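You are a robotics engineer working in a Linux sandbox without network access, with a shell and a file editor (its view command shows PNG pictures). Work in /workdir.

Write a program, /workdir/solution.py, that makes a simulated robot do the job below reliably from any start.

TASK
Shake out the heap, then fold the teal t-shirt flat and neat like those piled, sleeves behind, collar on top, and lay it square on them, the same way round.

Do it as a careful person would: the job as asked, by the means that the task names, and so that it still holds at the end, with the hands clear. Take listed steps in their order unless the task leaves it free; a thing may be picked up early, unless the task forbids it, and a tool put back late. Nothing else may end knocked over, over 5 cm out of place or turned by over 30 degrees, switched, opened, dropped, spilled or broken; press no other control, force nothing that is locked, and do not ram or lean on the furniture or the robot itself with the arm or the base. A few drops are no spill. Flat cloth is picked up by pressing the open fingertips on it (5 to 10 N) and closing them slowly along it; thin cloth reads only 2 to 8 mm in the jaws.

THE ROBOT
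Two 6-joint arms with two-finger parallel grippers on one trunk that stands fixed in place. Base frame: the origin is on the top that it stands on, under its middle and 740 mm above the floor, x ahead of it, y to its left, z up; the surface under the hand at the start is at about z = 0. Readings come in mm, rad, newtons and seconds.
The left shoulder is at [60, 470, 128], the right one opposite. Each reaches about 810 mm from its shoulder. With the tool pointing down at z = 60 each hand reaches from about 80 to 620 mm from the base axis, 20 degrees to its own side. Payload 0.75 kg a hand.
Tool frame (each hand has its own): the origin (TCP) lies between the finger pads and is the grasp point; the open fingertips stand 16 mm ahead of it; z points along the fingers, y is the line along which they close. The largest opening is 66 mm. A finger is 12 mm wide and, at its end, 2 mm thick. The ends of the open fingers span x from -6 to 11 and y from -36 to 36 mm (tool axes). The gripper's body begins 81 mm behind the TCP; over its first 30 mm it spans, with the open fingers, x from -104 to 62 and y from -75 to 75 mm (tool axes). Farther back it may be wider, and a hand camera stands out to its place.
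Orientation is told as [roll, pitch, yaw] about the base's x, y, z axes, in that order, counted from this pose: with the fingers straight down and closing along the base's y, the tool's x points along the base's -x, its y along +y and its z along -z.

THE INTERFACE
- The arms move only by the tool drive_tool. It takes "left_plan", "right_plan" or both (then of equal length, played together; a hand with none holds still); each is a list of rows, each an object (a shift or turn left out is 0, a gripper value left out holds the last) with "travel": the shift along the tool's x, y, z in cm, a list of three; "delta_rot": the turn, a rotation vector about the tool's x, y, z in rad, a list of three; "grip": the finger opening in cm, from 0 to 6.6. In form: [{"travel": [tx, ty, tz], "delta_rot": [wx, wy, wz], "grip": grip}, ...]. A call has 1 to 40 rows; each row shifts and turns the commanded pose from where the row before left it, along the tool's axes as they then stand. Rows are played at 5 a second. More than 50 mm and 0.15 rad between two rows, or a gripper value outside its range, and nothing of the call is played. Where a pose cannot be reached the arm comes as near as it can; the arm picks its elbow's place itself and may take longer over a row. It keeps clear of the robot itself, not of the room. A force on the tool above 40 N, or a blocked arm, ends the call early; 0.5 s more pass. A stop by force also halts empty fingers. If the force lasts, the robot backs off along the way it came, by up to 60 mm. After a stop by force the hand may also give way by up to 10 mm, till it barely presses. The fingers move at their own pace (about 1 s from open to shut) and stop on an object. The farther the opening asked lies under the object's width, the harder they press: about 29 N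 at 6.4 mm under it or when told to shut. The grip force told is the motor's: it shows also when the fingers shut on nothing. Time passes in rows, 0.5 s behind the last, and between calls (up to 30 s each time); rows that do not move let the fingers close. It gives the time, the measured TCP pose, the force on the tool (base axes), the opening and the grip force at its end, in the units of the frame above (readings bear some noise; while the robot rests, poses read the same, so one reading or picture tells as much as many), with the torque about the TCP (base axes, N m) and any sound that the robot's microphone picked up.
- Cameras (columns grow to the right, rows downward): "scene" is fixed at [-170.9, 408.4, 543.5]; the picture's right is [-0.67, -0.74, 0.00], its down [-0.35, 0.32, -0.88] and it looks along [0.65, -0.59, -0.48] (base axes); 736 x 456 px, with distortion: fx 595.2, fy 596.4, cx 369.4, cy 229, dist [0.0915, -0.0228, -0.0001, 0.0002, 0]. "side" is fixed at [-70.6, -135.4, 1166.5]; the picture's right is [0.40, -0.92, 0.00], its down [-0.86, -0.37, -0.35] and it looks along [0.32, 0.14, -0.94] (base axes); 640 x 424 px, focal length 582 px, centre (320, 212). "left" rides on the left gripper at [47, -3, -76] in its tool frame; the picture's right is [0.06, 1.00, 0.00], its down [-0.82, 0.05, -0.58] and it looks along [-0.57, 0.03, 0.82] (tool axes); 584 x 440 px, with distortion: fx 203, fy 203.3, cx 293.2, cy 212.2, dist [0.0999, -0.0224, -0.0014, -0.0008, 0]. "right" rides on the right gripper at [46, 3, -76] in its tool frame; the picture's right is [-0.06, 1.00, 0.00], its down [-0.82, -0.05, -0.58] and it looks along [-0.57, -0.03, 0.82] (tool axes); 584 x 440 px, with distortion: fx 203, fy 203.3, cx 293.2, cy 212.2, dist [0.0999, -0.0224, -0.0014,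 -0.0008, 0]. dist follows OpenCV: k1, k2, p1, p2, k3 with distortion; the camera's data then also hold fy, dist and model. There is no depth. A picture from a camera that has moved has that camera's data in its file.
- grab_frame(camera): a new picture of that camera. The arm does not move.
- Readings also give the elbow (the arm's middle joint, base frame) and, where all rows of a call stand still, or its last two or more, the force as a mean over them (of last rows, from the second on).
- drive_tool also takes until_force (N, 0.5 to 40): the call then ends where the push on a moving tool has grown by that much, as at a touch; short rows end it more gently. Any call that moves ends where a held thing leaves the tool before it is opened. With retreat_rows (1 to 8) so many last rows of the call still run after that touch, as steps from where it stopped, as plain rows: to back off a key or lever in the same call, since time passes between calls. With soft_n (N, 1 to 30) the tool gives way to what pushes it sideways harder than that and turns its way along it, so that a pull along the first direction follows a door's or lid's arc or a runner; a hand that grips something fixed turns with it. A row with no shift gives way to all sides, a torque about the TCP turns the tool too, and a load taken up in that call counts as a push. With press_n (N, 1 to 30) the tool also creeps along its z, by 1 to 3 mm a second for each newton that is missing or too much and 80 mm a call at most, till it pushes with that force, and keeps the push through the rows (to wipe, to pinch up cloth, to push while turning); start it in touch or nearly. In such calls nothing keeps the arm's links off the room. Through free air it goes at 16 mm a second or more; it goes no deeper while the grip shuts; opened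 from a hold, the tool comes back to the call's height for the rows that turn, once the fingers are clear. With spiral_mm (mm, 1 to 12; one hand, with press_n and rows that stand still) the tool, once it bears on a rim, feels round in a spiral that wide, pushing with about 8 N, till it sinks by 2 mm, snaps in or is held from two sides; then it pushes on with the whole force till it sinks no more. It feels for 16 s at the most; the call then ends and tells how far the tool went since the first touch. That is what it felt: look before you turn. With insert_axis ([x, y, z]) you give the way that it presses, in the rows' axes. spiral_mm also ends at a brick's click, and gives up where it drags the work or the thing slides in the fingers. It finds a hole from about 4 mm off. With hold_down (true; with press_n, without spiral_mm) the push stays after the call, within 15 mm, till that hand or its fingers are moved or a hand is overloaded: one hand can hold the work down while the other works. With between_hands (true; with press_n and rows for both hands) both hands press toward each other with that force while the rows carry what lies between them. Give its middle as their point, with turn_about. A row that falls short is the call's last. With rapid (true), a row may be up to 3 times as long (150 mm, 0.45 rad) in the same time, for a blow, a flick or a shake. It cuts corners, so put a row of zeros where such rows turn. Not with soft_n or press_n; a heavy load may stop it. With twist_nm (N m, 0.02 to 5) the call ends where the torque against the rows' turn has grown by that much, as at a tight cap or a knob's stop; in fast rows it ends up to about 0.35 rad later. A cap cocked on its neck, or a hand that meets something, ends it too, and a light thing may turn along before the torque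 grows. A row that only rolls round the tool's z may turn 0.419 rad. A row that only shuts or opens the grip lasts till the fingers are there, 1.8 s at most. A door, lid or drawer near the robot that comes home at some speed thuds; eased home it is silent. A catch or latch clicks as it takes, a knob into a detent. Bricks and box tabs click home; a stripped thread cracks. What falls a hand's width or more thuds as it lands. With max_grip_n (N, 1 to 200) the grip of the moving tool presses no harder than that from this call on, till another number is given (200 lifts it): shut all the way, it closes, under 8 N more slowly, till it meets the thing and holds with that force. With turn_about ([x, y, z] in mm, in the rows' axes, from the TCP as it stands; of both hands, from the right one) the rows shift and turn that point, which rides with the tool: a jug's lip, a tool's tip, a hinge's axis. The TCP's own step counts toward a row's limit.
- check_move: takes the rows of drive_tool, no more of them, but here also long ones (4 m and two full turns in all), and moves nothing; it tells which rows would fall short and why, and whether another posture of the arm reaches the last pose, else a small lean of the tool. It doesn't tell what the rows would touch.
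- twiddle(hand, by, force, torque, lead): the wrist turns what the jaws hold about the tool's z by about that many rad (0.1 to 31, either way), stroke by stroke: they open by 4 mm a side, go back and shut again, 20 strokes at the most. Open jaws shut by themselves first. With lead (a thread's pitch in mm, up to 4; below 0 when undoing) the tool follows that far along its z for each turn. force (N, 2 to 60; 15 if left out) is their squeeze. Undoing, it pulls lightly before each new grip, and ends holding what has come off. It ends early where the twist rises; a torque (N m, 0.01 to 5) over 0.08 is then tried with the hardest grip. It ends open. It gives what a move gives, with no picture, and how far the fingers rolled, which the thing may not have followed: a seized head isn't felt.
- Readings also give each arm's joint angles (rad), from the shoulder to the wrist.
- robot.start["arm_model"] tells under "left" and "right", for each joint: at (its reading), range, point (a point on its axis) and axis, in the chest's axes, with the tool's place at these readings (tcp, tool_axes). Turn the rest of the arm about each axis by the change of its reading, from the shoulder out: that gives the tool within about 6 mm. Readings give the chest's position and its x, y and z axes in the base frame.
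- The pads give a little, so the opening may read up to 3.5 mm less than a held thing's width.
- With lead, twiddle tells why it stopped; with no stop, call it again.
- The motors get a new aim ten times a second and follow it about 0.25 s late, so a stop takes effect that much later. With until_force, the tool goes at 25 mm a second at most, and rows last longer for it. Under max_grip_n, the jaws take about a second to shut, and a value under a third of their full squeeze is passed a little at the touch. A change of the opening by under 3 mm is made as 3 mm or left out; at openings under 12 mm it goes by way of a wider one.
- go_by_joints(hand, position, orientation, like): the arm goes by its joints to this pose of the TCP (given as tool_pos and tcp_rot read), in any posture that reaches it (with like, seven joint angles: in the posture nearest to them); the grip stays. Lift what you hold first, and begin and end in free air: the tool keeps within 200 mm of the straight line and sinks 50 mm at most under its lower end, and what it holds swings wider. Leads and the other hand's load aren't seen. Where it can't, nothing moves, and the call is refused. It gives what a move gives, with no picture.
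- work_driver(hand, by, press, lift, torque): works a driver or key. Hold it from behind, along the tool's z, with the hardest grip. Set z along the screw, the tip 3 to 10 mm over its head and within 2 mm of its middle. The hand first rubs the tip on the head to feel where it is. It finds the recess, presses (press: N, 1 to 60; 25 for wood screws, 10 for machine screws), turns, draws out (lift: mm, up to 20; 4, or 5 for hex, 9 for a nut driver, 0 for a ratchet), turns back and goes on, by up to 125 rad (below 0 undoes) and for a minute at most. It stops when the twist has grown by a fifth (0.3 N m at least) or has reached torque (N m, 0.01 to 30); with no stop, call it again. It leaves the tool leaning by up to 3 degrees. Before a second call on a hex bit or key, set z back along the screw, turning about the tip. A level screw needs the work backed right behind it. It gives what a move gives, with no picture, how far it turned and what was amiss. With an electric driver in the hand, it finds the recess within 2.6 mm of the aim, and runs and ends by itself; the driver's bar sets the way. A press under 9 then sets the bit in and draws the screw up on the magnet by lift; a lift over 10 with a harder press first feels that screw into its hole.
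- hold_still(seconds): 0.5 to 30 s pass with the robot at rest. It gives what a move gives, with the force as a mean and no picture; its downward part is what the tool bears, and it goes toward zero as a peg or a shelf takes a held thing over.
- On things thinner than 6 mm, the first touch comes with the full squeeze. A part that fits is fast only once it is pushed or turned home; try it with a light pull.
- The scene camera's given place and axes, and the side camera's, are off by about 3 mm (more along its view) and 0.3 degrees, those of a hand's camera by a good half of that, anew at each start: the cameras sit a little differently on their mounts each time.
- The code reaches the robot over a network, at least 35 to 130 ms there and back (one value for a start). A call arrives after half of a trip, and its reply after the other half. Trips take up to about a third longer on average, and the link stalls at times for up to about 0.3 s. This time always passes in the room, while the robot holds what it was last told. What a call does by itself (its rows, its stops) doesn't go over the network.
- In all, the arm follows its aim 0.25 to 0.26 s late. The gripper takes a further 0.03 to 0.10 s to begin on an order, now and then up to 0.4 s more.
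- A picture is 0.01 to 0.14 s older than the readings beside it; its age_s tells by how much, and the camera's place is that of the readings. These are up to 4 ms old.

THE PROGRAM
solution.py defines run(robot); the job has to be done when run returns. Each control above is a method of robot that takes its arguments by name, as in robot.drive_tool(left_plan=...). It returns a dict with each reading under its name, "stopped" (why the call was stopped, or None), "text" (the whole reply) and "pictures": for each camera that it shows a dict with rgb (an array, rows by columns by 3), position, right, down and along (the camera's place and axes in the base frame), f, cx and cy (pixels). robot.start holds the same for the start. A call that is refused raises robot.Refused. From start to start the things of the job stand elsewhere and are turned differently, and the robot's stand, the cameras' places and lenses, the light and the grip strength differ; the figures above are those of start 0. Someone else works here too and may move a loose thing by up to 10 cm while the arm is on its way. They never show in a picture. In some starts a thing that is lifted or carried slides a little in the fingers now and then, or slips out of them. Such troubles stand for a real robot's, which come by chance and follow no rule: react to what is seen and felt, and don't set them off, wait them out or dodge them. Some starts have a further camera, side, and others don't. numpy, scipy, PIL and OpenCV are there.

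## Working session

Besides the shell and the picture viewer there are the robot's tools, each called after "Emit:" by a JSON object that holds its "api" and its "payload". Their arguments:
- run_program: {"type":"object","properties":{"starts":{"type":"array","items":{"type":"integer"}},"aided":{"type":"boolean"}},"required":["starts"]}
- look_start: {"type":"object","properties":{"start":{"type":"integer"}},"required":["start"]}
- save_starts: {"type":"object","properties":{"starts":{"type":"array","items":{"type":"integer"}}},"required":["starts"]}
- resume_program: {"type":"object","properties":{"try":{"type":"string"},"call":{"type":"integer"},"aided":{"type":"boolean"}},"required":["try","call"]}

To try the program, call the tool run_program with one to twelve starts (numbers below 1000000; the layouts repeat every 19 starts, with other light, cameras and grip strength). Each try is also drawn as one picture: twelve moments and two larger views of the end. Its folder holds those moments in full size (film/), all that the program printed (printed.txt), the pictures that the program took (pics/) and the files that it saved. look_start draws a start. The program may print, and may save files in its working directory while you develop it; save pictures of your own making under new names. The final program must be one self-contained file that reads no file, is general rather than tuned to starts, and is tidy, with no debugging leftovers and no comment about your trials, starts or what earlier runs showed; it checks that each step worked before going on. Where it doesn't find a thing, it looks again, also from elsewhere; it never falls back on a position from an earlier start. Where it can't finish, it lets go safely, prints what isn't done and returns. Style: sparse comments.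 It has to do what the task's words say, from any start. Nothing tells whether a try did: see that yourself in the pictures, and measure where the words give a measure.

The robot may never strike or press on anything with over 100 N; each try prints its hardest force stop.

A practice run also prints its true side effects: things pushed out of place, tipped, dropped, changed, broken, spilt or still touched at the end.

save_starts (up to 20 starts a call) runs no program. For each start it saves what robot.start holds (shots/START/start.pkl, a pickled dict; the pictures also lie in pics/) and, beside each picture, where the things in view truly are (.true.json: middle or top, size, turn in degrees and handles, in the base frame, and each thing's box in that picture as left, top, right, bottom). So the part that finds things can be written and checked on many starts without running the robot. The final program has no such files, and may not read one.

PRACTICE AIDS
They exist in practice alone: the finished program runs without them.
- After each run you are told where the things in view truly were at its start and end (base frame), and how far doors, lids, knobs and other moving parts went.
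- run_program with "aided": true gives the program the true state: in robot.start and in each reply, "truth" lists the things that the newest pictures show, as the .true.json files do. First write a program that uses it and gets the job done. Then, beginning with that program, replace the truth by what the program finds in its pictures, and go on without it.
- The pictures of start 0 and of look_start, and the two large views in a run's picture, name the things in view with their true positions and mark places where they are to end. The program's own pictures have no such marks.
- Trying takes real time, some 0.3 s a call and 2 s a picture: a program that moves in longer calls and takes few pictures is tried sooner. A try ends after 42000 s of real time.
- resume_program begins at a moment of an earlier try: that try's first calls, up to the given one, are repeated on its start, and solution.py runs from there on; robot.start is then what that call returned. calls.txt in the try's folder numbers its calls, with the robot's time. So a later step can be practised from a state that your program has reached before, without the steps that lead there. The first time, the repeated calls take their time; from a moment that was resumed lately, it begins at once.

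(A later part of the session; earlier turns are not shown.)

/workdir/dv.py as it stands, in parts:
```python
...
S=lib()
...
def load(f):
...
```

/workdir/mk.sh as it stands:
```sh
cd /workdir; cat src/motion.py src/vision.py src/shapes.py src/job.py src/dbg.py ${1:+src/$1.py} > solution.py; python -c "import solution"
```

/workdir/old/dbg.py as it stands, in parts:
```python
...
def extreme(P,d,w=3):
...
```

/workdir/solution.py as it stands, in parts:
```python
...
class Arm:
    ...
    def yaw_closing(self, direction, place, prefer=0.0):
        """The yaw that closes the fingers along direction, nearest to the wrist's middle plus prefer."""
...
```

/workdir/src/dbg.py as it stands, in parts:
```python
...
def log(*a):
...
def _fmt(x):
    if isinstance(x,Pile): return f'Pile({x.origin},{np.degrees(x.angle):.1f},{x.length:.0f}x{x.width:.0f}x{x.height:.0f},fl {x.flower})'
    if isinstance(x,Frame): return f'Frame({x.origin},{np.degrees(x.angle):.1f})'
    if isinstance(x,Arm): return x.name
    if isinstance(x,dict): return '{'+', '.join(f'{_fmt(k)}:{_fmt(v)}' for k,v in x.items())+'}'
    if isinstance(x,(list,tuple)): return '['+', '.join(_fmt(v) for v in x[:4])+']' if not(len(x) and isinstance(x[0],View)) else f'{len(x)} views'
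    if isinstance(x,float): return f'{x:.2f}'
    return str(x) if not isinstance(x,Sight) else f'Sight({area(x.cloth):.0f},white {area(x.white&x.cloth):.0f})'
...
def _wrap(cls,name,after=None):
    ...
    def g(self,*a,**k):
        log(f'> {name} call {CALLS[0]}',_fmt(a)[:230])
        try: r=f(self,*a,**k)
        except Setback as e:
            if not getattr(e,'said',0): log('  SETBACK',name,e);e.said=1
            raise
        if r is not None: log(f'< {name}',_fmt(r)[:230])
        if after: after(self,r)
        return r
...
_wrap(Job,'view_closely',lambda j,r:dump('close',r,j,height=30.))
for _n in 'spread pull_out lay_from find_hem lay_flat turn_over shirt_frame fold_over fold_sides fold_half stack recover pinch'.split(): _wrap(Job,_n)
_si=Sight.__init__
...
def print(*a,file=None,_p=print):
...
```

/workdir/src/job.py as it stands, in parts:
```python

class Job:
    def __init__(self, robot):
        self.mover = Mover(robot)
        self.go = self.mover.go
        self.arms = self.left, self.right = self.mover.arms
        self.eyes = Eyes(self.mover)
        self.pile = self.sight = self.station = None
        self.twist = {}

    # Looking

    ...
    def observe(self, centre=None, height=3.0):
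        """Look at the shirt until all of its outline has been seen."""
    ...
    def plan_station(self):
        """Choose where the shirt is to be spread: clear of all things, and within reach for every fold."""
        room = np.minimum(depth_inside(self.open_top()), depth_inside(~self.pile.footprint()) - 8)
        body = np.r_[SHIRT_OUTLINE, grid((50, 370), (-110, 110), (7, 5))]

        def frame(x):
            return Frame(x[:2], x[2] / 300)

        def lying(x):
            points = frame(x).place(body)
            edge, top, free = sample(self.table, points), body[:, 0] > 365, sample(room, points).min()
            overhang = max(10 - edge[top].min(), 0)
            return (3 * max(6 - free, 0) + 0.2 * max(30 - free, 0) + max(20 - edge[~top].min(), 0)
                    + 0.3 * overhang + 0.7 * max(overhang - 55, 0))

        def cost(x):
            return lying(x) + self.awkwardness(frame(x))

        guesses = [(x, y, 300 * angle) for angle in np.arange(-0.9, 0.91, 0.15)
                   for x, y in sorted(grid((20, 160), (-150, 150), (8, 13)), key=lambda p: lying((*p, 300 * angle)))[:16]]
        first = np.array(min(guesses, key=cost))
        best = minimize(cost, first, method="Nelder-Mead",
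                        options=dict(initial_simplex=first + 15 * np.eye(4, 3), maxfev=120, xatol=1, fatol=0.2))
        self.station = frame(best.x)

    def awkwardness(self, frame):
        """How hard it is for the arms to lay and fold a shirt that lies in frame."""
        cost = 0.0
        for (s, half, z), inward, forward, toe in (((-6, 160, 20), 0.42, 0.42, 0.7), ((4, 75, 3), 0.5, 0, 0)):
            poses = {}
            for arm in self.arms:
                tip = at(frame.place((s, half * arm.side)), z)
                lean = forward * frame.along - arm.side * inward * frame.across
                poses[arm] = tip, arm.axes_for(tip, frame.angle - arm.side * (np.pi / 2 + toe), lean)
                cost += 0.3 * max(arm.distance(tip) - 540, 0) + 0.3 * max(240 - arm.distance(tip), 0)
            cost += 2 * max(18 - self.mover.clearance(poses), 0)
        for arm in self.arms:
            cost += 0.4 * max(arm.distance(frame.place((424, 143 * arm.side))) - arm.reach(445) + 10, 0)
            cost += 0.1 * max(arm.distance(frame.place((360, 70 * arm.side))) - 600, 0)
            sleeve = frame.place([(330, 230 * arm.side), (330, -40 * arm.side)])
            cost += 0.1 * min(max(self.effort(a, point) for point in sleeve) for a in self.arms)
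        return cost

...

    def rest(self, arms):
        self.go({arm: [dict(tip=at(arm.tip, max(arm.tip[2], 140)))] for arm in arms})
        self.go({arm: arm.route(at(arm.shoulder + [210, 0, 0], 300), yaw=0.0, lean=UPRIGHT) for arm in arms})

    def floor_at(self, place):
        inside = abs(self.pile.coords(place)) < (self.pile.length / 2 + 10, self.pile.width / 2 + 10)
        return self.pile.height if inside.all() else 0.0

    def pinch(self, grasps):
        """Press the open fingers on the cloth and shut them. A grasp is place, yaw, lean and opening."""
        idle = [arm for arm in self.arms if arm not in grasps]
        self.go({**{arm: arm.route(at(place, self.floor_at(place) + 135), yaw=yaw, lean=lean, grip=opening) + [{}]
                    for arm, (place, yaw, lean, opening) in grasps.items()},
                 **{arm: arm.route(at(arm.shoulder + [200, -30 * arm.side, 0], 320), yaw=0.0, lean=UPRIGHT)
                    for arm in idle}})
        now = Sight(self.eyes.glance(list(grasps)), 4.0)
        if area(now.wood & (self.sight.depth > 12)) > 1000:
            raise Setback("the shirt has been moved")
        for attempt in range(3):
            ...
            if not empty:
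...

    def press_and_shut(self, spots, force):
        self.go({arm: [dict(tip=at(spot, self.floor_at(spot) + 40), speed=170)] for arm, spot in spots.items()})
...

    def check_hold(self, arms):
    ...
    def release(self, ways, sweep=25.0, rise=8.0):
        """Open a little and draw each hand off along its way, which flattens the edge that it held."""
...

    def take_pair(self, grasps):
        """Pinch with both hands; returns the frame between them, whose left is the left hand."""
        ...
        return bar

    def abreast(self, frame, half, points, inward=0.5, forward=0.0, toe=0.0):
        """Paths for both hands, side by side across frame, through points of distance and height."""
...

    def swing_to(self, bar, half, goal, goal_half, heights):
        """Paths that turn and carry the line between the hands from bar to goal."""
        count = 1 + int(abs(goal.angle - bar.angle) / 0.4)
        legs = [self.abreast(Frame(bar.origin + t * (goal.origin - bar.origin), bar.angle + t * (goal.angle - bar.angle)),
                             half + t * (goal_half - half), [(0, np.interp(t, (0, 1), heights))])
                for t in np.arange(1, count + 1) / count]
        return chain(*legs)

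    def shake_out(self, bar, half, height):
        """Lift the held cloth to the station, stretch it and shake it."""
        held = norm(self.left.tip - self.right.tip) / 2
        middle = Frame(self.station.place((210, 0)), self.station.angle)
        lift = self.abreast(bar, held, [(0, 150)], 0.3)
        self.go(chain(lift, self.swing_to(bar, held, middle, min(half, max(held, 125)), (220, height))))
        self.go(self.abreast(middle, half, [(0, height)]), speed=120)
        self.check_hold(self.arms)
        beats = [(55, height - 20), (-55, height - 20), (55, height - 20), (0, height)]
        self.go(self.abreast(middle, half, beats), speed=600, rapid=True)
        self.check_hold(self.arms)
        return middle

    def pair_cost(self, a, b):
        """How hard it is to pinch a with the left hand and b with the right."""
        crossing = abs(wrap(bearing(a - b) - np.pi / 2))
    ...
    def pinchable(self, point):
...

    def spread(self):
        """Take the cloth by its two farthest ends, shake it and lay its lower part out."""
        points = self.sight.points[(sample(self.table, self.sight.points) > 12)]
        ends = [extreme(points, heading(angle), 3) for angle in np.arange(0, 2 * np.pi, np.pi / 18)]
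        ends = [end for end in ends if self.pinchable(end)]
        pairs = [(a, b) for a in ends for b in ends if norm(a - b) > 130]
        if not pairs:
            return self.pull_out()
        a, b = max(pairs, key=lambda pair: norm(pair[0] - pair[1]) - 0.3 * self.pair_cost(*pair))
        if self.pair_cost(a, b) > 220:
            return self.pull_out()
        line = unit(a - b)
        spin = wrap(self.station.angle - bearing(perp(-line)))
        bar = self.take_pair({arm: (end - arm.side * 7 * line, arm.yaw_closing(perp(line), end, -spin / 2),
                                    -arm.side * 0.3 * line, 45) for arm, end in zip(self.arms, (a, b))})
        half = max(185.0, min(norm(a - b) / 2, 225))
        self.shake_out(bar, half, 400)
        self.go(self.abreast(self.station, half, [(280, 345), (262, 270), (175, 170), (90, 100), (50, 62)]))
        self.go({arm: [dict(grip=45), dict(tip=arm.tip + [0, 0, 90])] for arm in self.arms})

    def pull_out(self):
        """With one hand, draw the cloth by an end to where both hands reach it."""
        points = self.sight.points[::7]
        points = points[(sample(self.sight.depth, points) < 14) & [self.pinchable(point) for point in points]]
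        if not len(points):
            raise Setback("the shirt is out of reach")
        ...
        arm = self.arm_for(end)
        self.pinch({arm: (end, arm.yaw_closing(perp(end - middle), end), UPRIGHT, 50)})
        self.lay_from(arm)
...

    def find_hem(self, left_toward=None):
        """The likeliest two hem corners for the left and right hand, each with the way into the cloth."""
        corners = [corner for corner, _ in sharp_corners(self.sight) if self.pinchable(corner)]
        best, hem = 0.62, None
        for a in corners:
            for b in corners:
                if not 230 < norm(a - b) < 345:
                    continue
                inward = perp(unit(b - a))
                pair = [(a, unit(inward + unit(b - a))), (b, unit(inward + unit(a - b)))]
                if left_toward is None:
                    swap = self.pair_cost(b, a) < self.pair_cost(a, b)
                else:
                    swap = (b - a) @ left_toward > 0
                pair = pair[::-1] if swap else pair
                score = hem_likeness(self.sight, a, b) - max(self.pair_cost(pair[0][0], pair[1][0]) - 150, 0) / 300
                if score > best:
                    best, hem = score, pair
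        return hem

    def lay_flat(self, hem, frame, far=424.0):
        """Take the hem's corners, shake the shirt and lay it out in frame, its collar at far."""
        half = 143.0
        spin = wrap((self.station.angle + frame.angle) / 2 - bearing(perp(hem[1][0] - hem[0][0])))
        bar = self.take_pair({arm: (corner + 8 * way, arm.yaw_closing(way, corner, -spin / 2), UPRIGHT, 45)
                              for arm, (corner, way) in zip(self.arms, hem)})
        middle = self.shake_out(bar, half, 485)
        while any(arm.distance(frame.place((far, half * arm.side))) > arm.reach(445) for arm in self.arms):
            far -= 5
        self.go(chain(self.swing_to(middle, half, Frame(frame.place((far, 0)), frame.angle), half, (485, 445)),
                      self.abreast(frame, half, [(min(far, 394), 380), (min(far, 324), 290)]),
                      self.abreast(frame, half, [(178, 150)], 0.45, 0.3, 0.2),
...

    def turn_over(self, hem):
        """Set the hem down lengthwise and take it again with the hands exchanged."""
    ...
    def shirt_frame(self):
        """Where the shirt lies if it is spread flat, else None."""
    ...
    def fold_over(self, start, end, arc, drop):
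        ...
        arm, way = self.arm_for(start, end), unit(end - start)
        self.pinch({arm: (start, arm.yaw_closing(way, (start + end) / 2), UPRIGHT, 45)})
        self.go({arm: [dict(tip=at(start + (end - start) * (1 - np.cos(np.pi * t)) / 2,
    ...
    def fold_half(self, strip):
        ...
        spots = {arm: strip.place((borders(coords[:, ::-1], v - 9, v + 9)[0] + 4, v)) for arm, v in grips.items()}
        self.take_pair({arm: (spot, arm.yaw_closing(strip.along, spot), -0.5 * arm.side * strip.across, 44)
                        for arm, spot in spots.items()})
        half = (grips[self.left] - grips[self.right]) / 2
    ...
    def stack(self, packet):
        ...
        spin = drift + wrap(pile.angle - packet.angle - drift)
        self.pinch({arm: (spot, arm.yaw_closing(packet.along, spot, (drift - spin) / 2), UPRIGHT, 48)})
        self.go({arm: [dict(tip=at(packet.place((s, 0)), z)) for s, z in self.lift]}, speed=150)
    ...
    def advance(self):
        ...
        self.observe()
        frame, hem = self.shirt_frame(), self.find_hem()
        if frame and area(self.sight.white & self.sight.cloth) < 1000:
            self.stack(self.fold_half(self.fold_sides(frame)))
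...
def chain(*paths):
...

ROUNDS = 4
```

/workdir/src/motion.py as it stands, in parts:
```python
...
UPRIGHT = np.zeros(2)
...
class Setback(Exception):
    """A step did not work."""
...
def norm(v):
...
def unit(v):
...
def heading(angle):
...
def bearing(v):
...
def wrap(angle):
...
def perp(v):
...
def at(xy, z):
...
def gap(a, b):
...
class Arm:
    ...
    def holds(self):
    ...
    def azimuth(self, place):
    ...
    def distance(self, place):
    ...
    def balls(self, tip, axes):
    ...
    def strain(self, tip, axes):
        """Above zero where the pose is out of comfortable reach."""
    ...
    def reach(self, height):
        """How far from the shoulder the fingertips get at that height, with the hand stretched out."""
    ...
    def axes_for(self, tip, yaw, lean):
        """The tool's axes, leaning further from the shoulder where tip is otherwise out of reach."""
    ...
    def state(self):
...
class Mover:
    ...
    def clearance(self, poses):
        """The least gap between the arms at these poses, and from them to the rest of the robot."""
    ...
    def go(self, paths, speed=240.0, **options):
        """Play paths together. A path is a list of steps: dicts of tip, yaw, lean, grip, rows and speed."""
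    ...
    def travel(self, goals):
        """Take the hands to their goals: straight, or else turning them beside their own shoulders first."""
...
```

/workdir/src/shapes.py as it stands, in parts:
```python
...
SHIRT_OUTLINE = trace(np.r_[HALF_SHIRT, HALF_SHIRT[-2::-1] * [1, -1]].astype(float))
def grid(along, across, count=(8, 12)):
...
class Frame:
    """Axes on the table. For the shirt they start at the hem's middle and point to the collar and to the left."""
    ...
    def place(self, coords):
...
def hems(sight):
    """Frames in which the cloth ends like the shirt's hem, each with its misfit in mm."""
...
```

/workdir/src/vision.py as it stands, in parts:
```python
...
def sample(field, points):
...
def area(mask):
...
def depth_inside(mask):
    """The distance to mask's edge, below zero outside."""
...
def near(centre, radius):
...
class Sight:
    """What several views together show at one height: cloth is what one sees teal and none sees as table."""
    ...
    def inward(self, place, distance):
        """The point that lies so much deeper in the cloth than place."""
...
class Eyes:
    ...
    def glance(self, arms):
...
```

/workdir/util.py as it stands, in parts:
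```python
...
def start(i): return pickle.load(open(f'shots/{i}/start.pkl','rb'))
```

View /workdir/v/a.png

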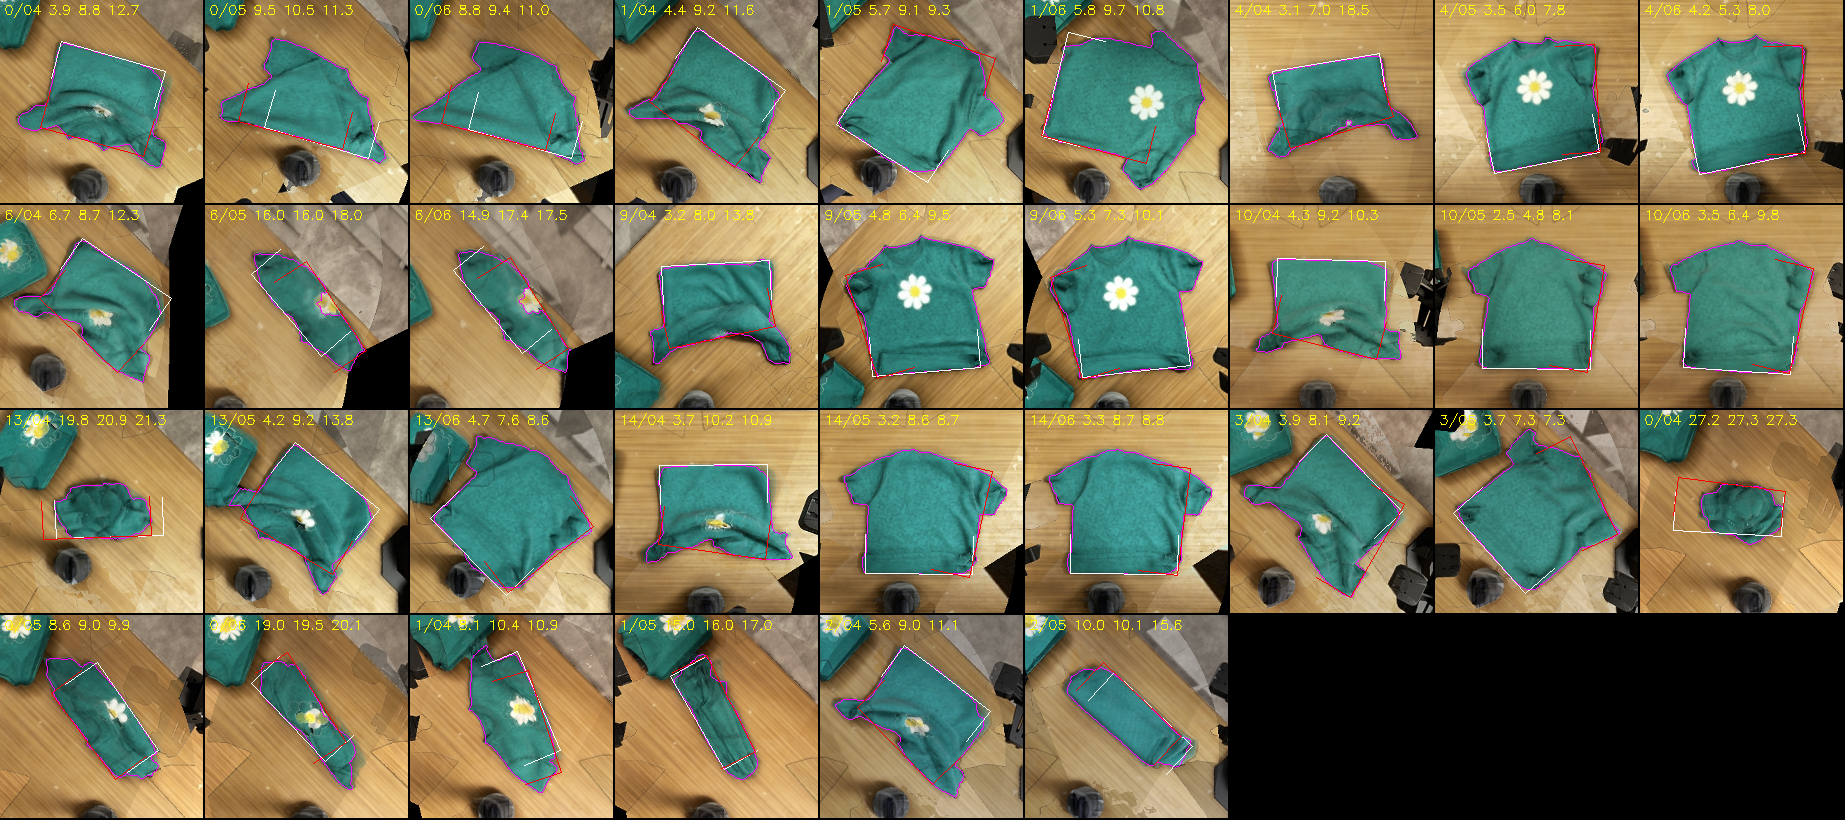

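```bash
cd /workdir && python - <<'EOF'
s=open('src/job.py').read()
def cut(a,b,new):
    global s
    i=s.index(a);j=s.index(b,i);s=s[:i]+new+s[j:]
s=s.replace('''

class Job:''','''

class Grasp:
    """A wish to pinch the cloth at place, closing along a direction; spin is how the hand is to turn afterwards."""

    def __init__(self, place, closing, lean=UPRIGHT, opening=45.0, spin=0.0, leeway=0.6):
        self.place, self.closing, self.lean = place, closing, lean
        self.opening, self.spin, self.leeway = opening, spin, leeway


class Job:''',1)
s=s.replace("body = np.r_[SHIRT_OUTLINE, grid((50, 370), (-110, 110), (7, 5))]","body = np.r_[SHIRT_OUTLINE, grid((50, 370), (-110, 110), (7, 5)), grid((-12, 20), (-172, 172), (2, 2))]")
cut("    def rest(","    def floor_at",'''    def rest(self, arms):
        self.go({arm: [dict(tip=at(arm.tip, max(arm.tip[2], 140)))] for arm in arms})
        self.mover.travel({arm: dict(tip=arm.home, yaw=0.0, lean=UPRIGHT) for arm in arms})

''')
cut("    def pinch(","    def press_and_shut",'''    def room_for(self, arm, tip, axes, opening, others):
        """The least gap from a hand at that pose to the robot, the table and the pile."""
        body = arm.balls(tip, axes)[1:]
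        fingers = np.c_[tip + np.outer((1, -1), axes[:, 1]) * opening / 2, (2, 2)]
        return min(self.mover.clearance({arm: (tip, axes), **others}), (body[1:, 2] - body[1:, 3]).min(),
                   self.pile.gap(body if tip[2] > 20 else np.r_[body, fingers]) + 4)

    def plan_grasps(self, grasps):
        """For each grasp the yaw and lean that keep the hand clear and its fingertips level; and the cost of all."""
        poses, plans, total = {}, {}, 0.0
        for arm, grasp in grasps.items():
            tip, middle = at(grasp.place, self.floor_at(grasp.place)), arm.azimuth(grasp.place) - grasp.spin / 2
            options = []
            for swerve, tilt in grid((-grasp.leeway, grasp.leeway), (-0.5, 0.5), (7, 5)):
                for offset in wrap(bearing(grasp.closing) + swerve - middle + np.array([np.pi, -np.pi]) / 2):
                    if abs(offset) + abs(grasp.spin) / 2 > 2.8:
                        continue
                    yaw = middle + offset
                    lean = grasp.lean + tilt * heading(yaw)
                    axes = arm.axes_for(tip, yaw, lean)
                    room = self.room_for(arm, tip, axes, grasp.opening, poses)
                    cost = (25 * abs(swerve) + 30 * abs(tilt) + 6 * abs(offset) + 100 * abs(axes[2, 1])
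                            + 3 * max(14 - room, 0) + 200 * (room < 2) + 500 * max(arm.strain(tip, axes), 0))
                    options.append((cost, dict(yaw=yaw, lean=lean, grip=grasp.opening), axes))
            if not options:
                return None, np.inf
            cost, plans[arm], axes = min(options, key=lambda option: option[0])
            poses[arm], total = (tip, axes), total + cost
        return plans, total

    def pinch(self, grasps):
        """Press the open fingers on the cloth and shut them, a little farther in if they stay empty."""
        plans, cost = self.plan_grasps(grasps)
        if cost > 200:
            raise Setback("no room for a hand")
        goals = {arm: dict(tip=arm.home, yaw=0.0, lean=UPRIGHT) for arm in self.arms}
        goals.update({arm: dict(plans[arm], tip=at(grasp.place, self.floor_at(grasp.place) + 135))
                      for arm, grasp in grasps.items()})
        self.mover.travel(goals)
        bared = Sight(self.eyes.glance(list(grasps)), 4.0).wood & (self.sight.depth > 12)
        if area(bared) > 2500 or any(area(bared & near(grasp.place, 70)) > 500 for grasp in grasps.values()):
            raise Setback("the shirt has been moved")
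        for attempt in range(3):
            empty = [arm for arm in grasps if not arm.holds()]
            if not empty:
                return
            if attempt:
                self.go({arm: [dict(plans[arm], tip=at(arm.tip, self.floor_at(arm.tip[:2]) + 60))] for arm in empty})
            self.press_and_shut({arm: self.sight.inward(grasps[arm].place, 5 * attempt) for arm in empty}, 9 + 2 * attempt)
        self.check_hold(grasps)

''')
cut("    def take_pair","    def abreast",'''    def spin_between(self, a, b, angle):
        """The turn that brings a line with a on its left and b on its right to lie across angle."""
        return wrap(angle - bearing(perp(b - a)))

    def take_pair(self, grasps):
        """Pinch with both hands; returns the frame between them, whose left is the left hand."""
        a, b = (grasps[arm].place for arm in self.arms)
        bar = Frame((a + b) / 2, bearing(perp(b - a)))
        self.pinch(grasps)
        self.twist = {arm: round((arm.yaw - bar.angle - np.pi / 2) / np.pi) * np.pi + np.pi / 2 for arm in self.arms}
        return bar

''')
cut("    def shake_out","    def pair_cost",'''    def shake_out(self, bar, half):
        """Lift the held cloth to the station, stretch it and shake it. Returns where the hands then are."""
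        held = norm(self.left.tip - self.right.tip) / 2
        middle = Frame(self.station.place((220, 0)), self.station.angle)
        lift = self.abreast(bar, held, [(0, 150)], 0.3)
        self.go(chain(lift, self.swing_to(bar, held, middle, min(half, max(held, 125)), (220, 485))))
        self.go(self.abreast(middle, half, [(0, 485)]), speed=120)
        self.check_hold(self.arms)
        self.go(self.abreast(middle, half, [(55, 470), (-55, 470), (55, 470), (0, 485)]), speed=600, rapid=True)
        self.check_hold(self.arms)
        return middle

''')
cut("    def spread","    def pull_out",'''    def spread(self):
        """Take the cloth by its two farthest ends, shake it and lay its lower part out."""
        points = self.sight.points[(sample(self.table, self.sight.points) > 12)]
        ends = []
        for angle in np.arange(0, 2 * np.pi, np.pi / 18):
            end = extreme(points, heading(angle), 3)
            if self.pinchable(end) and all(norm(end - other) > 12 for other in ends):
                ends.append(end)
        pairs = [(a, b) for a in ends for b in ends if norm(a - b) > 130 and self.pair_cost(a, b) < 260]
        pairs.sort(key=lambda pair: 0.3 * self.pair_cost(*pair) - norm(pair[0] - pair[1]))
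        for a, b in pairs[:10]:
            line, spin = unit(a - b), self.spin_between(a, b, self.station.angle)
            grasps = {arm: Grasp(end - arm.side * 8 * line, perp(line), -arm.side * 0.3 * line, spin=spin)
                      for arm, end in zip(self.arms, (a, b))}
            if self.plan_grasps(grasps)[1] < 150:
                break
        else:
            return self.pull_out()
        half = max(185.0, min(norm(a - b) / 2, 215))
        self.shake_out(self.take_pair(grasps), half)
        self.go(chain(self.abreast(self.station, half, [(330, 475), (330, 475), (290, 410), (200, 320), (130, 200)]),
                      self.abreast(self.station, min(half, 185), [(85, 110), (65, 70)])), speed=200)
        self.go({arm: [dict(grip=45), dict(tip=arm.tip + [0, 0, 90])] for arm in self.arms})

''')
s=s.replace("self.pinch({arm: (end, arm.yaw_closing(perp(end - middle), end), UPRIGHT, 50)})","self.pinch({arm: Grasp(end, perp(end - middle), leeway=1.5)})")
cut("    def find_hem","    def turn_over",'''    def find_hem(self, left_toward=None):
        """Grasps on the hem's two corners if it shows, else None."""
        frame, misfit = min(hems(self.sight), key=lambda hem: hem[1])
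        if misfit > 7.5:
            return None
        coords = frame.coords(self.sight.points[sample(self.table, self.sight.points) > 4])
        corners = []
        for side in (1, -1):
            way = unit((1, -side))
            corner = extreme(coords[np.linalg.norm(coords - (0, 154 * side), axis=1) < 70], -way, 3)
            corners.append(Grasp(frame.place(corner + 6 * way), heading(frame.angle + bearing(way))))
        a, b = (corner.place for corner in corners)
        swap = self.pair_cost(b, a) < self.pair_cost(a, b) if left_toward is None else (b - a) @ left_toward > 0
        return dict(zip(self.arms, corners[::-1] if swap else corners))

    def lay_flat(self, hem, frame, far=424.0):
        """Take the hem's corners, shake the shirt and lay it out in frame, its collar at far."""
        half = 146.0
        for grasp in hem.values():
            grasp.spin = self.spin_between(hem[self.left].place, hem[self.right].place, (self.station.angle + frame.angle) / 2)
        middle = self.shake_out(self.take_pair(hem), half)
        while any(arm.distance(frame.place((far, half * arm.side))) > arm.reach(460) for arm in self.arms):
            far -= 5
        self.go(chain(self.swing_to(middle, half, Frame(frame.place((far, 0)), frame.angle), half, (485, 460)),
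                      self.abreast(frame, half, [(far, 460)] * 3 + [(min(far, 394), 380), (min(far, 324), 290)]),
                      self.abreast(frame, half, [(178, 150)], 0.45, 0.3, 0.2),
                      self.abreast(frame, half, [(66, 60), (22, 24), (12, 15)], 0.42, 0.42, 0.7)), speed=200)
        self.check_hold(self.arms)
        self.release({arm: unit(arm.side * frame.across - frame.along) for arm in self.arms}, 22, 18)

''')
s=s.replace("arm.reach(445)","arm.reach(460)")
s=s.replace("self.pinch({arm: (start, arm.yaw_closing(way, (start + end) / 2), UPRIGHT, 45)})","self.pinch({arm: Grasp(start, way, spin=wrap(arm.azimuth(start) - arm.azimuth(end)))})")
s=s.replace('''        self.take_pair({arm: (spot, arm.yaw_closing(strip.along, spot), -0.5 * arm.side * strip.across, 44)
''','''        self.take_pair({arm: Grasp(spot, strip.along, -0.5 * arm.side * strip.across, leeway=0.3)
''')
s=s.replace("self.pinch({arm: (spot, arm.yaw_closing(packet.along, spot, (drift - spin) / 2), UPRIGHT, 48)})","self.pinch({arm: Grasp(spot, packet.along, spin=spin - drift, leeway=0.0)})")
s=s.replace('''        frame, hem = self.shirt_frame(), self.find_hem()
''','''        frame, hem = self.shirt_frame(), self.find_hem()
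''')
s=s.replace("ROUNDS = 4","ROUNDS = 5")
open('src/job.py','w').write(s)
s=open('src/dbg.py').read()
s=s.replace("    if isinstance(x,Arm)","    if isinstance(x,Grasp): return f'G({x.place},{np.degrees(bearing(x.closing)):.0f},sp {x.spin:.1f})'\n    if isinstance(x,Arm)")
s=s.replace("recover pinch'","recover pinch plan_grasps'").replace("log(f'> {name} call {CALLS[0]}',_fmt(a)[:230])","log(f'> {name} call {CALLS[0]}',_fmt(a)[:230]) if name not in('plan_grasps','find_hem','shirt_frame') else 0")
open('src/dbg.py','w').write(s)
EOF
grep -n "yaw_closing\|sharp_corners\|hem_likeness" src/{job,shapes,vision,motion}.py; ./mk.sh; cat > fake.py <<'EOF'
"""dry run of single steps on dumped states with an ideal robot"""
from dv import *
import traceback
class Fake:
    def __init__(s,start): s.start=start;s.job=None
    def drive_tool(s,**k):
        r=dict(s.start,stopped=None)
        for a in s.job.arms:
            tip,ax=a.command
            r[a.name+'_tool_pos']=tip-S.TIP*ax[:,2];r[a.name+'_tcp_rot']=S.Rot.from_matrix(ax@S.FINGERS_DOWN).as_euler('xyz')
            r[a.name+'_opening']=a.grip or 3.;r[a.name+'_wrist_force']=[0,0,12]
        return r
def job_from(f):
    r=Fake(pickle.load(open('/workdir/shots/0/start.pkl','rb')));j=r.job=S.Job(r)
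    d=load(f);st=pickle.load(open(os.path.dirname(f)+'/state.pkl','rb'))
    j.pile=d['pile'];j.table=S.depth_inside(st['table']);j.station=d['station'];j.sight=S.Sight(d['views'],d['height'],j.pile)
    j.eyes.glance=lambda arms:d['views']
    return j
if __name__=='__main__':
    np.set_printoptions(precision=1,suppress=True)
    for f in [f for a in sys.argv[1:] for f in sorted(glob.glob('runs/'+a+'*.pkl'))]:
        j=job_from(f);j.plan_station();pg=j.plan_grasps;costs=[]
        def spy(g): r=pg(g);costs.append(round(r[1]) if r[0] else -1);return r
        j.plan_grasps=spy
        try:
            j.observe();hem=j.find_hem();fr=j.shirt_frame()
            what='flat' if fr else 'hem' if hem else 'spread'
            j.lay_flat(hem,j.station) if hem else j.spread()
            print(f[9:-4],what,'ok',costs)
        except S.Setback as e: print(f[9:-4],what,e,costs,[x.name for x in traceback.extract_tb(e.__traceback__)][1:4])
EOF
python fake.py '016_*/0[345]_look'
```

```text
start0/03_look spread ok [6, 6]
start0/04_look hem ok [3]
start0/05_look spread ok [7, 7]
start1/03_look spread ok [6, 6]
start1/04_look hem ok [15]
start1/05_look hem ok [10]
start10/03_look spread ok [6, 6]
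start10/04_look hem ok [0]
start10/05_look hem ok [11]
start11/03_look spread ok [6, 6]
start11/04_look hem ok [1]
start11/05_look hem ok [1]
start13/03_look spread ok [5, 5]
start13/04_look spread ok [5, 5]
start13/05_look hem ok [15]
start14/03_look spread ok [6, 6]
start14/04_look hem ok [1]
start14/05_look hem ok [18]
start15/03_look spread an arm would touch the robot [19, 19] ['spread', 'shake_out', 'go']
start15/04_look spread an arm would touch the robot [22, 22] ['spread', 'shake_out', 'go']
start15/05_look spread an arm would touch the robot [21, 21] ['spread', 'shake_out', 'go']
start3/03_look spread ok [6, 6]
start3/04_look hem ok [26]
start3/05_look hem ok [16]
start4/03_look spread ok [7, 7]
start4/04_look hem ok [2]
start4/05_look hem ok [22]
start5/03_look spread ok [7, 7]
start5/04_look hem ok [1]
start5/05_look hem ok [1]
start6/03_look spread ok [5, 5]
start6/04_look hem ok [12]
start6/05_look spread no smooth way for the arm [34, 34] ['spread', 'shake_out', 'go']
start9/03_look spread ok [11, 11]
start9/04_look hem ok [2]
start9/05_look hem ok [19]
```

```bash
cd /workdir && python - <<'EOF'
s=open('src/job.py').read()
i=s.index("    def swing_to");j=s.index("    def pair_cost")
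s=s[:i]+'''    def swing_to(self, bar, half, goal, goal_half, heights):
        """Paths that turn and carry the line between the hands from bar to goal."""
        count = 1 + int(abs(goal.angle - bar.angle) / 0.4)
        paths = {arm: [] for arm in self.arms}
        for t in np.arange(1, count + 1) / count:
            frame = Frame(bar.origin + t * (goal.origin - bar.origin), bar.angle + t * (goal.angle - bar.angle))
            for arm, (step,) in self.abreast(frame, half + t * (goal_half - half), [(0, np.interp(t, (0, 1), heights))]).items():
                paths[arm].append(dict(step, lean=arm.lean + t * (step["lean"] - arm.lean)))
        return paths

    def shake_out(self, bar, half):
        """Lift the held cloth to the station, stretch it and shake it. Returns where the hands then are."""
        held = norm(self.left.tip - self.right.tip) / 2
        middle = Frame(self.station.place((220, 0)), self.station.angle)
        lift = {arm: [dict(tip=at(arm.tip, 130))] for arm in self.arms}
        self.go(chain(lift, self.swing_to(bar, held, middle, min(half, max(held, 125)), (220, 485))))
        self.go(self.abreast(middle, half, [(0, 485)]), speed=120)
        self.check_hold(self.arms)
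        self.go(self.abreast(middle, half, [(55, 470), (-55, 470), (55, 470), (0, 485)]), speed=600, rapid=True)
        self.check_hold(self.arms)
        return middle

'''+s[j:]
open('src/job.py','w').write(s)
EOF
python fake.py '016_start15/0[3]_look' '016_start6/05'; python - <<'EOF'
from fake import *
np.set_printoptions(precision=2,suppress=True)
j=job_from('runs/016_start6/05_look.pkl');j.observe()
g=j.go
def go(p,*a,**k):
    try: g(p,*a,**k)
    except S.Setback as e:
        for arm,path in p.items():
            print(arm.name,arm.tip,arm.yaw,arm.lean)
            for st in path: print('  ',st, arm.strain(st['tip'],arm.axes_for(st['tip'],st.get('yaw',arm.yaw),st.get('lean',arm.lean))),arm.axes_for(st['tip'],st.get('yaw',arm.yaw),st.get('lean',arm.lean))[:,2])
        raise
j.go=go
try: j.spread()
except S.Setback as e: print(e)
EOF
```

```text
start15/03_look spread ok [19, 19]
start6/05_look spread no smooth way for the arm [34, 34] ['spread', 'shake_out', 'go']
left [438.43 -70.77  -2.8 ] -1.853802273960902 [-0.3  -0.43]
   {'tip': array([438.43, -70.77, 130.  ])} -0.0021959749649624882 [-0.01 -0.6  -0.8 ]
   {'tip': array([326.04,  -1.34, 485.  ]), 'yaw': np.float64(-2.1349201004109393), 'lean': array([-0.27, -0.42])} -0.0018909495537843667 [ 0.23 -0.84 -0.49]
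right [ 129.51 -324.59    5.17] 0.6877903796288913 [0.23 0.19]
   {'tip': array([ 129.51, -324.59,  130.  ])} -0.8081321799573737 [ 0.23  0.19 -0.96]
   {'tip': array([ 112.22, -339.28,  485.  ]), 'yaw': np.float64(1.0066725531788536), 'lean': array([0.27, 0.42])} -0.002531765733861935 [0.26 0.64 0.73]
no smooth way for the arm
```

```bash
cd /workdir && python - <<'EOF'
s=open('src/job.py').read()
s=s.replace('''    def shake_out(self, bar, half):''','''    def roomy(self, distance, half):
        """The station, turned straighter if a hand held high at that distance would be too near its shoulder."""
        frames = [Frame(self.station.origin, share * self.station.angle) for share in np.linspace(1, 0, 21)]
        return next((frame for frame in frames
                     if all(arm.distance(frame.place((distance, half * arm.side))) > 230 for arm in self.arms)), frames[-1])

    def shake_out(self, bar, half):''')
s=s.replace('''        middle = Frame(self.station.place((220, 0)), self.station.angle)
        lift''','''        frame = self.roomy(230, half)
        middle = Frame(frame.place((230, 0)), frame.angle)
        lift''')
s=s.replace('''        self.go(chain(self.abreast(self.station, half, [(330, 475), (330, 475), (290, 410), (200, 320), (130, 200)]),
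                      self.abreast(self.station, min(half, 185), [(85, 110), (65, 70)])), speed=200)''','''        frame = self.roomy(330, half)
        self.go(chain(self.abreast(frame, half, [(330, 475)] * 3 + [(290, 410), (200, 320), (130, 200)]),
                      self.abreast(frame, 185, [(85, 115), (65, 78)])), speed=200)''')
open('src/job.py','w').write(s)
EOF
python fake.py '016_*/0[345]_look' | grep -v " ok "; ./mk.sh
```

```text
(no output)
```

Emit:
{"api": "run_program", "payload": {"starts": [0,1,3,4,5,6,9,10,11,13,14,15]}}

```text
start 0: the program ran to its end; ended at 232 s after 137 calls; force stops 0; side effects: none; picture: runs/017_start0/film.png
truly, at the start (base frame, mm): teal t-shirt middle [247.0, 31.0, 32.0], its own corners (two of the hem, then the upper outer ends) [[301.0, -27.0, 1.0], [249.0, 23.0, 1.0], [292.0, 132.0, 1.0], [223.0, -60.0, 1.0]], the middle of its top edge [212.0, 110.0, 5.0], 21% lying open; folded teal t-shirt middle [506.0, 256.0, 31.0], turned 69.0 degrees; folded teal t-shirt middle [508.0, 253.0, 10.0], turned 67.0 degrees
truly, at the end (base frame, mm): teal t-shirt middle [277.0, -36.0, 5.0], its own corners (two of the hem, then the upper outer ends) [[24.0, -145.0, 7.0], [93.0, 151.0, 5.0], [421.0, 95.0, 1.0], [327.0, -222.0, 11.0]], the middle of its top edge [466.0, -71.0, 2.0], 92% lying open; folded teal t-shirt middle [506.0, 256.0, 31.0], turned 69.0 degrees; folded teal t-shirt middle [508.0, 253.0, 10.0], turned 67.0 degrees

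start 1: the program ran to its end; ended at 226 s after 129 calls; force stops 0; side effects: none; picture: runs/017_start1/film.png
truly, at the start (base frame, mm): teal t-shirt middle [254.0, -69.0, 32.0], its own corners (two of the hem, then the upper outer ends) [[315.0, -119.0, 1.0], [256.0, -76.0, 1.0], [284.0, 37.0, 1.0], [242.0, -163.0, 1.0]], the middle of its top edge [207.0, 4.0, 5.0], 20% lying open; folded teal t-shirt middle [520.0, 136.0, 31.0], turned 43.0 degrees; folded teal t-shirt middle [521.0, 134.0, 10.0], turned 41.0 degrees
truly, at the end (base frame, mm): teal t-shirt middle [158.0, -86.0, 6.0], its own corners (two of the hem, then the upper outer ends) [[112.0, -171.0, 20.0], [221.0, 88.0, 12.0], [315.0, 34.0, 8.0], [123.0, -241.0, 1.0]], the middle of its top edge [290.0, -193.0, 3.0], 68% lying open

start 3: the program ran to its end; ended at 205 s after 123 calls; force stops 1, the hardest at 57 N; side effects: none; picture: runs/017_start3/film.png
truly, at the start (base frame, mm): teal t-shirt middle [241.0, -95.0, 32.0], its own corners (two of the hem, then the upper outer ends) [[298.0, -150.0, 1.0], [243.0, -103.0, 1.0], [279.0, 8.0, 1.0], [222.0, -188.0, 1.0]], the middle of its top edge [200.0, -19.0, 5.0], 21% lying open
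truly, at the end (base frame, mm): teal t-shirt middle [160.0, -116.0, 6.0], its own corners (two of the hem, then the upper outer ends) [[83.0, -188.0, 12.0], [249.0, 37.0, 21.0], [353.0, -50.0, 1.0], [74.0, -262.0, 1.0]], the middle of its top edge [262.0, -257.0, 4.0], 68% lying open; folded teal t-shirt middle [447.0, 113.0, 31.0], turned 30.0 degrees
stopped in row 5 (left hand): the force on the tool passed its limit at 57 N (the readings are from after the stop)

start 4: the program ran to its end; ended at 219 s after 129 calls; force stops 1, the hardest at 40 N; side effects: none; picture: runs/017_start4/film.png
truly, at the start (base frame, mm): teal t-shirt middle [248.0, -155.0, 32.0], its own corners (two of the hem, then the upper outer ends) [[174.0, -127.0, 1.0], [244.0, -149.0, 1.0], [254.0, -265.0, 1.0], [229.0, -62.0, 1.0]], the middle of its top edge [316.0, -209.0, 5.0], 20% lying open; folded teal t-shirt middle [301.0, -481.0, 31.0], turned -92.0 degrees; folded teal t-shirt middle [299.0, -481.0, 10.0], turned -95.0 degrees
truly, at the end (base frame, mm): teal t-shirt middle [293.0, 18.0, 6.0], its own corners (two of the hem, then the upper outer ends) [[39.0, 117.0, 8.0], [111.0, -181.0, 10.0], [416.0, -147.0, 7.0], [364.0, 195.0, 1.0]], the middle of its top edge [436.0, 46.0, 2.0], 90% lying open; folded teal t-shirt middle [301.0, -481.0, 31.0], turned -92.0 degrees; folded teal t-shirt middle [299.0, -481.0, 10.0], turned -95.0 degrees
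stopped in row 1 (right hand): the force on the tool passed its limit at 40 N (the readings are from after the stop)

start 5: the program ran to its end; ended at 213 s after 129 calls; force stops 0; side effects: none; picture: runs/017_start5/film.png
truly, at the start (base frame, mm): teal t-shirt middle [288.0, -16.0, 32.0], its own corners (two of the hem, then the upper outer ends) [[359.0, 21.0, 1.0], [296.0, -16.0, 1.0], [203.0, 54.0, 1.0], [369.0, -64.0, 1.0]], the middle of its top edge [202.0, -29.0, 5.0], 21% lying open; folded teal t-shirt middle [273.0, 273.0, 31.0], turned 104.0 degrees; folded teal t-shirt middle [274.0, 264.0, 10.0], turned 102.0 degrees
truly, at the end (base frame, mm): teal t-shirt middle [277.0, -22.0, 6.0], its own corners (two of the hem, then the upper outer ends) [[42.0, -160.0, 2.0], [74.0, 149.0, 7.0], [387.0, 165.0, 4.0], [401.0, -184.0, 21.0]], the middle of its top edge [446.0, -38.0, 2.0], 89% lying open; folded teal t-shirt middle [273.0, 273.0, 31.0], turned 104.0 degrees; folded teal t-shirt middle [274.0, 264.0, 10.0], turned 102.0 degrees

start 6: the program ran to its end; ended at 188 s after 119 calls; force stops 0; side effects: none; picture: runs/017_start6/film.png
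truly, at the start (base frame, mm): teal t-shirt middle [168.0, -85.0, 32.0], its own corners (two of the hem, then the upper outer ends) [[228.0, -137.0, 1.0], [171.0, -93.0, 1.0], [201.0, 20.0, 1.0], [154.0, -179.0, 1.0]], the middle of its top edge [124.0, -11.0, 5.0], 21% lying open; folded teal t-shirt middle [308.0, 139.0, 31.0], turned 28.0 degrees; folded teal t-shirt middle [306.0, 134.0, 10.0], turned 25.0 degrees
truly, at the end (base frame, mm): teal t-shirt middle [135.0, -178.0, 7.0], its own corners (two of the hem, then the upper outer ends) [[47.0, -215.0, 7.0], [127.0, 71.0, 23.0], [368.0, -135.0, 11.0], [68.0, -318.0, 1.0]], the middle of its top edge [232.0, -344.0, 2.0], 69% lying open; folded teal t-shirt middle [308.0, 139.0, 31.0], turned 28.0 degrees; folded teal t-shirt middle [306.0, 134.0, 10.0], turned 25.0 degrees
the shirt has been moved
the shirt has been moved

start 9: the program ran to its end; ended at 216 s after 125 calls; force stops 0; side effects: none; picture: runs/017_start9/film.png
truly, at the start (base frame, mm): teal t-shirt middle [280.0, 44.0, 32.0], its own corners (two of the hem, then the upper outer ends) [[307.0, 118.0, 1.0], [286.0, 49.0, 1.0], [170.0, 37.0, 1.0], [372.0, 64.0, 1.0]], the middle of its top edge [226.0, -24.0, 5.0], 20% lying open; folded teal t-shirt middle [50.0, 224.0, 31.0], turned 145.0 degrees; folded teal t-shirt middle [57.0, 218.0, 10.0], turned 143.0 degrees
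truly, at the end (base frame, mm): teal t-shirt middle [312.0, -89.0, 5.0], its own corners (two of the hem, then the upper outer ends) [[105.0, 83.0, 15.0], [155.0, -220.0, 10.0], [389.0, -251.0, 1.0], [422.0, 105.0, 11.0]], the middle of its top edge [494.0, -112.0, 5.0], 90% lying open; folded teal t-shirt middle [43.0, 228.0, 31.0], turned 139.0 degrees; folded teal t-shirt middle [51.0, 222.0, 10.0], turned 141.0 degrees

start 10: the program ran to its end; ended at 206 s after 125 calls; force stops 0; side effects: none; picture: runs/017_start10/film.png
truly, at the start (base frame, mm): teal t-shirt middle [248.0, 14.0, 32.0], its own corners (two of the hem, then the upper outer ends) [[325.0, -2.0, 1.0], [253.0, 8.0, 1.0], [225.0, 122.0, 1.0], [282.0, -74.0, 1.0]], the middle of its top edge [172.0, 57.0, 5.0], 20% lying open; folded teal t-shirt middle [359.0, 337.0, 31.0], turned 98.0 degrees; folded teal t-shirt middle [359.0, 329.0, 10.0], turned 95.0 degrees
truly, at the end (base frame, mm): teal t-shirt middle [290.0, -21.0, 5.0], its own corners (two of the hem, then the upper outer ends) [[65.0, -171.0, 9.0], [91.0, 126.0, 6.0], [384.0, 175.0, 9.0], [379.0, -204.0, 10.0]], the middle of its top edge [485.0, -24.0, 2.0], 93% lying open; folded teal t-shirt middle [359.0, 337.0, 31.0], turned 98.0 degrees; folded teal t-shirt middle [359.0, 329.0, 10.0], turned 95.0 degrees

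start 11: the program ran to its end; ended at 219 s after 134 calls; force stops 0; side effects: daisy tee is still touched; picture: runs/017_start11/film.png
truly, at the start (base frame, mm): teal t-shirt middle [275.0, 33.0, 32.0], its own corners (two of the hem, then the upper outer ends) [[353.0, 46.0, 1.0], [282.0, 30.0, 1.0], [216.0, 127.0, 1.0], [337.0, -38.0, 1.0]], the middle of its top edge [189.0, 48.0, 5.0], 20% lying open; folded teal t-shirt middle [368.0, 384.0, 31.0], turned 110.0 degrees; folded teal t-shirt middle [370.0, 380.0, 10.0], turned 108.0 degrees
truly, at the end (base frame, mm): teal t-shirt middle [244.0, 2.0, 5.0], its own corners (two of the hem, then the upper outer ends) [[452.0, -157.0, 2.0], [459.0, 113.0, 3.0], [216.0, 124.0, 10.0], [139.0, -187.0, 18.0]], the middle of its top edge [55.0, 22.0, 15.0], 87% lying open; folded teal t-shirt middle [368.0, 384.0, 31.0], turned 110.0 degrees; folded teal t-shirt middle [370.0, 380.0, 10.0], turned 108.0 degrees
an arm would touch the robot

start 13: the program ran to its end; ended at 219 s after 117 calls; force stops 0; side effects: none; picture: runs/017_start13/film.png
truly, at the start (base frame, mm): teal t-shirt middle [150.0, -70.0, 32.0], its own corners (two of the hem, then the upper outer ends) [[215.0, -116.0, 1.0], [153.0, -78.0, 1.0], [173.0, 37.0, 1.0], [145.0, -165.0, 1.0]], the middle of its top edge [99.0, -1.0, 5.0], 20% lying open
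truly, at the end (base frame, mm): teal t-shirt middle [217.0, -160.0, 7.0], its own corners (two of the hem, then the upper outer ends) [[-44.0, -145.0, 3.0], [147.0, 84.0, 1.0], [413.0, -83.0, 8.0], [214.0, -369.0, 32.0]], the middle of its top edge [342.0, -266.0, 2.0], 85% lying open; folded teal t-shirt middle [333.0, 121.0, 31.0], turned 59.0 degrees; folded teal t-shirt middle [328.0, 114.0, 10.0], turned 56.0 degrees

start 14: the program ran to its end; ended at 217 s after 124 calls; force stops 0; side effects: none; picture: runs/017_start14/film.png
truly, at the start (base frame, mm): teal t-shirt middle [254.0, 26.0, 32.0], its own corners (two of the hem, then the upper outer ends) [[333.0, 31.0, 1.0], [261.0, 22.0, 1.0], [204.0, 124.0, 1.0], [310.0, -51.0, 1.0]], the middle of its top edge [170.0, 47.0, 5.0], 21% lying open; folded teal t-shirt middle [344.0, 372.0, 31.0], turned 74.0 degrees; folded teal t-shirt middle [346.0, 369.0, 10.0], turned 71.0 degrees
truly, at the end (base frame, mm): teal t-shirt middle [300.0, -26.0, 5.0], its own corners (two of the hem, then the upper outer ends) [[74.0, -186.0, 8.0], [86.0, 121.0, 13.0], [386.0, 149.0, 6.0], [405.0, -239.0, 15.0]], the middle of its top edge [484.0, -16.0, 5.0], 90% lying open; folded teal t-shirt middle [344.0, 372.0, 31.0], turned 74.0 degrees; folded teal t-shirt middle [346.0, 369.0, 10.0], turned 71.0 degrees

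start 15: the program ran to its end; ended at 242 s after 141 calls; force stops 0; side effects: none; picture: runs/017_start15/film.png
truly, at the start (base frame, mm): teal t-shirt middle [223.0, 113.0, 32.0], its own corners (two of the hem, then the upper outer ends) [[263.0, 182.0, 1.0], [230.0, 117.0, 1.0], [114.0, 126.0, 1.0], [318.0, 117.0, 1.0]], the middle of its top edge [158.0, 56.0, 5.0], 21% lying open
truly, at the end (base frame, mm): teal t-shirt middle [272.0, -72.0, 4.0], its own corners (two of the hem, then the upper outer ends) [[66.0, 111.0, 9.0], [125.0, -170.0, 19.0], [348.0, -209.0, 8.0], [408.0, 142.0, 3.0]], the middle of its top edge [464.0, -110.0, 2.0], 89% lying open
```

```bash
cd /workdir && python dv.py 8 0.85 290 '017_start*/0[4567]_look' && python -c "
import cv2;print(cv2.imread('v/a.png').shape)"
```

```text
(1488, 1984, 3)
```

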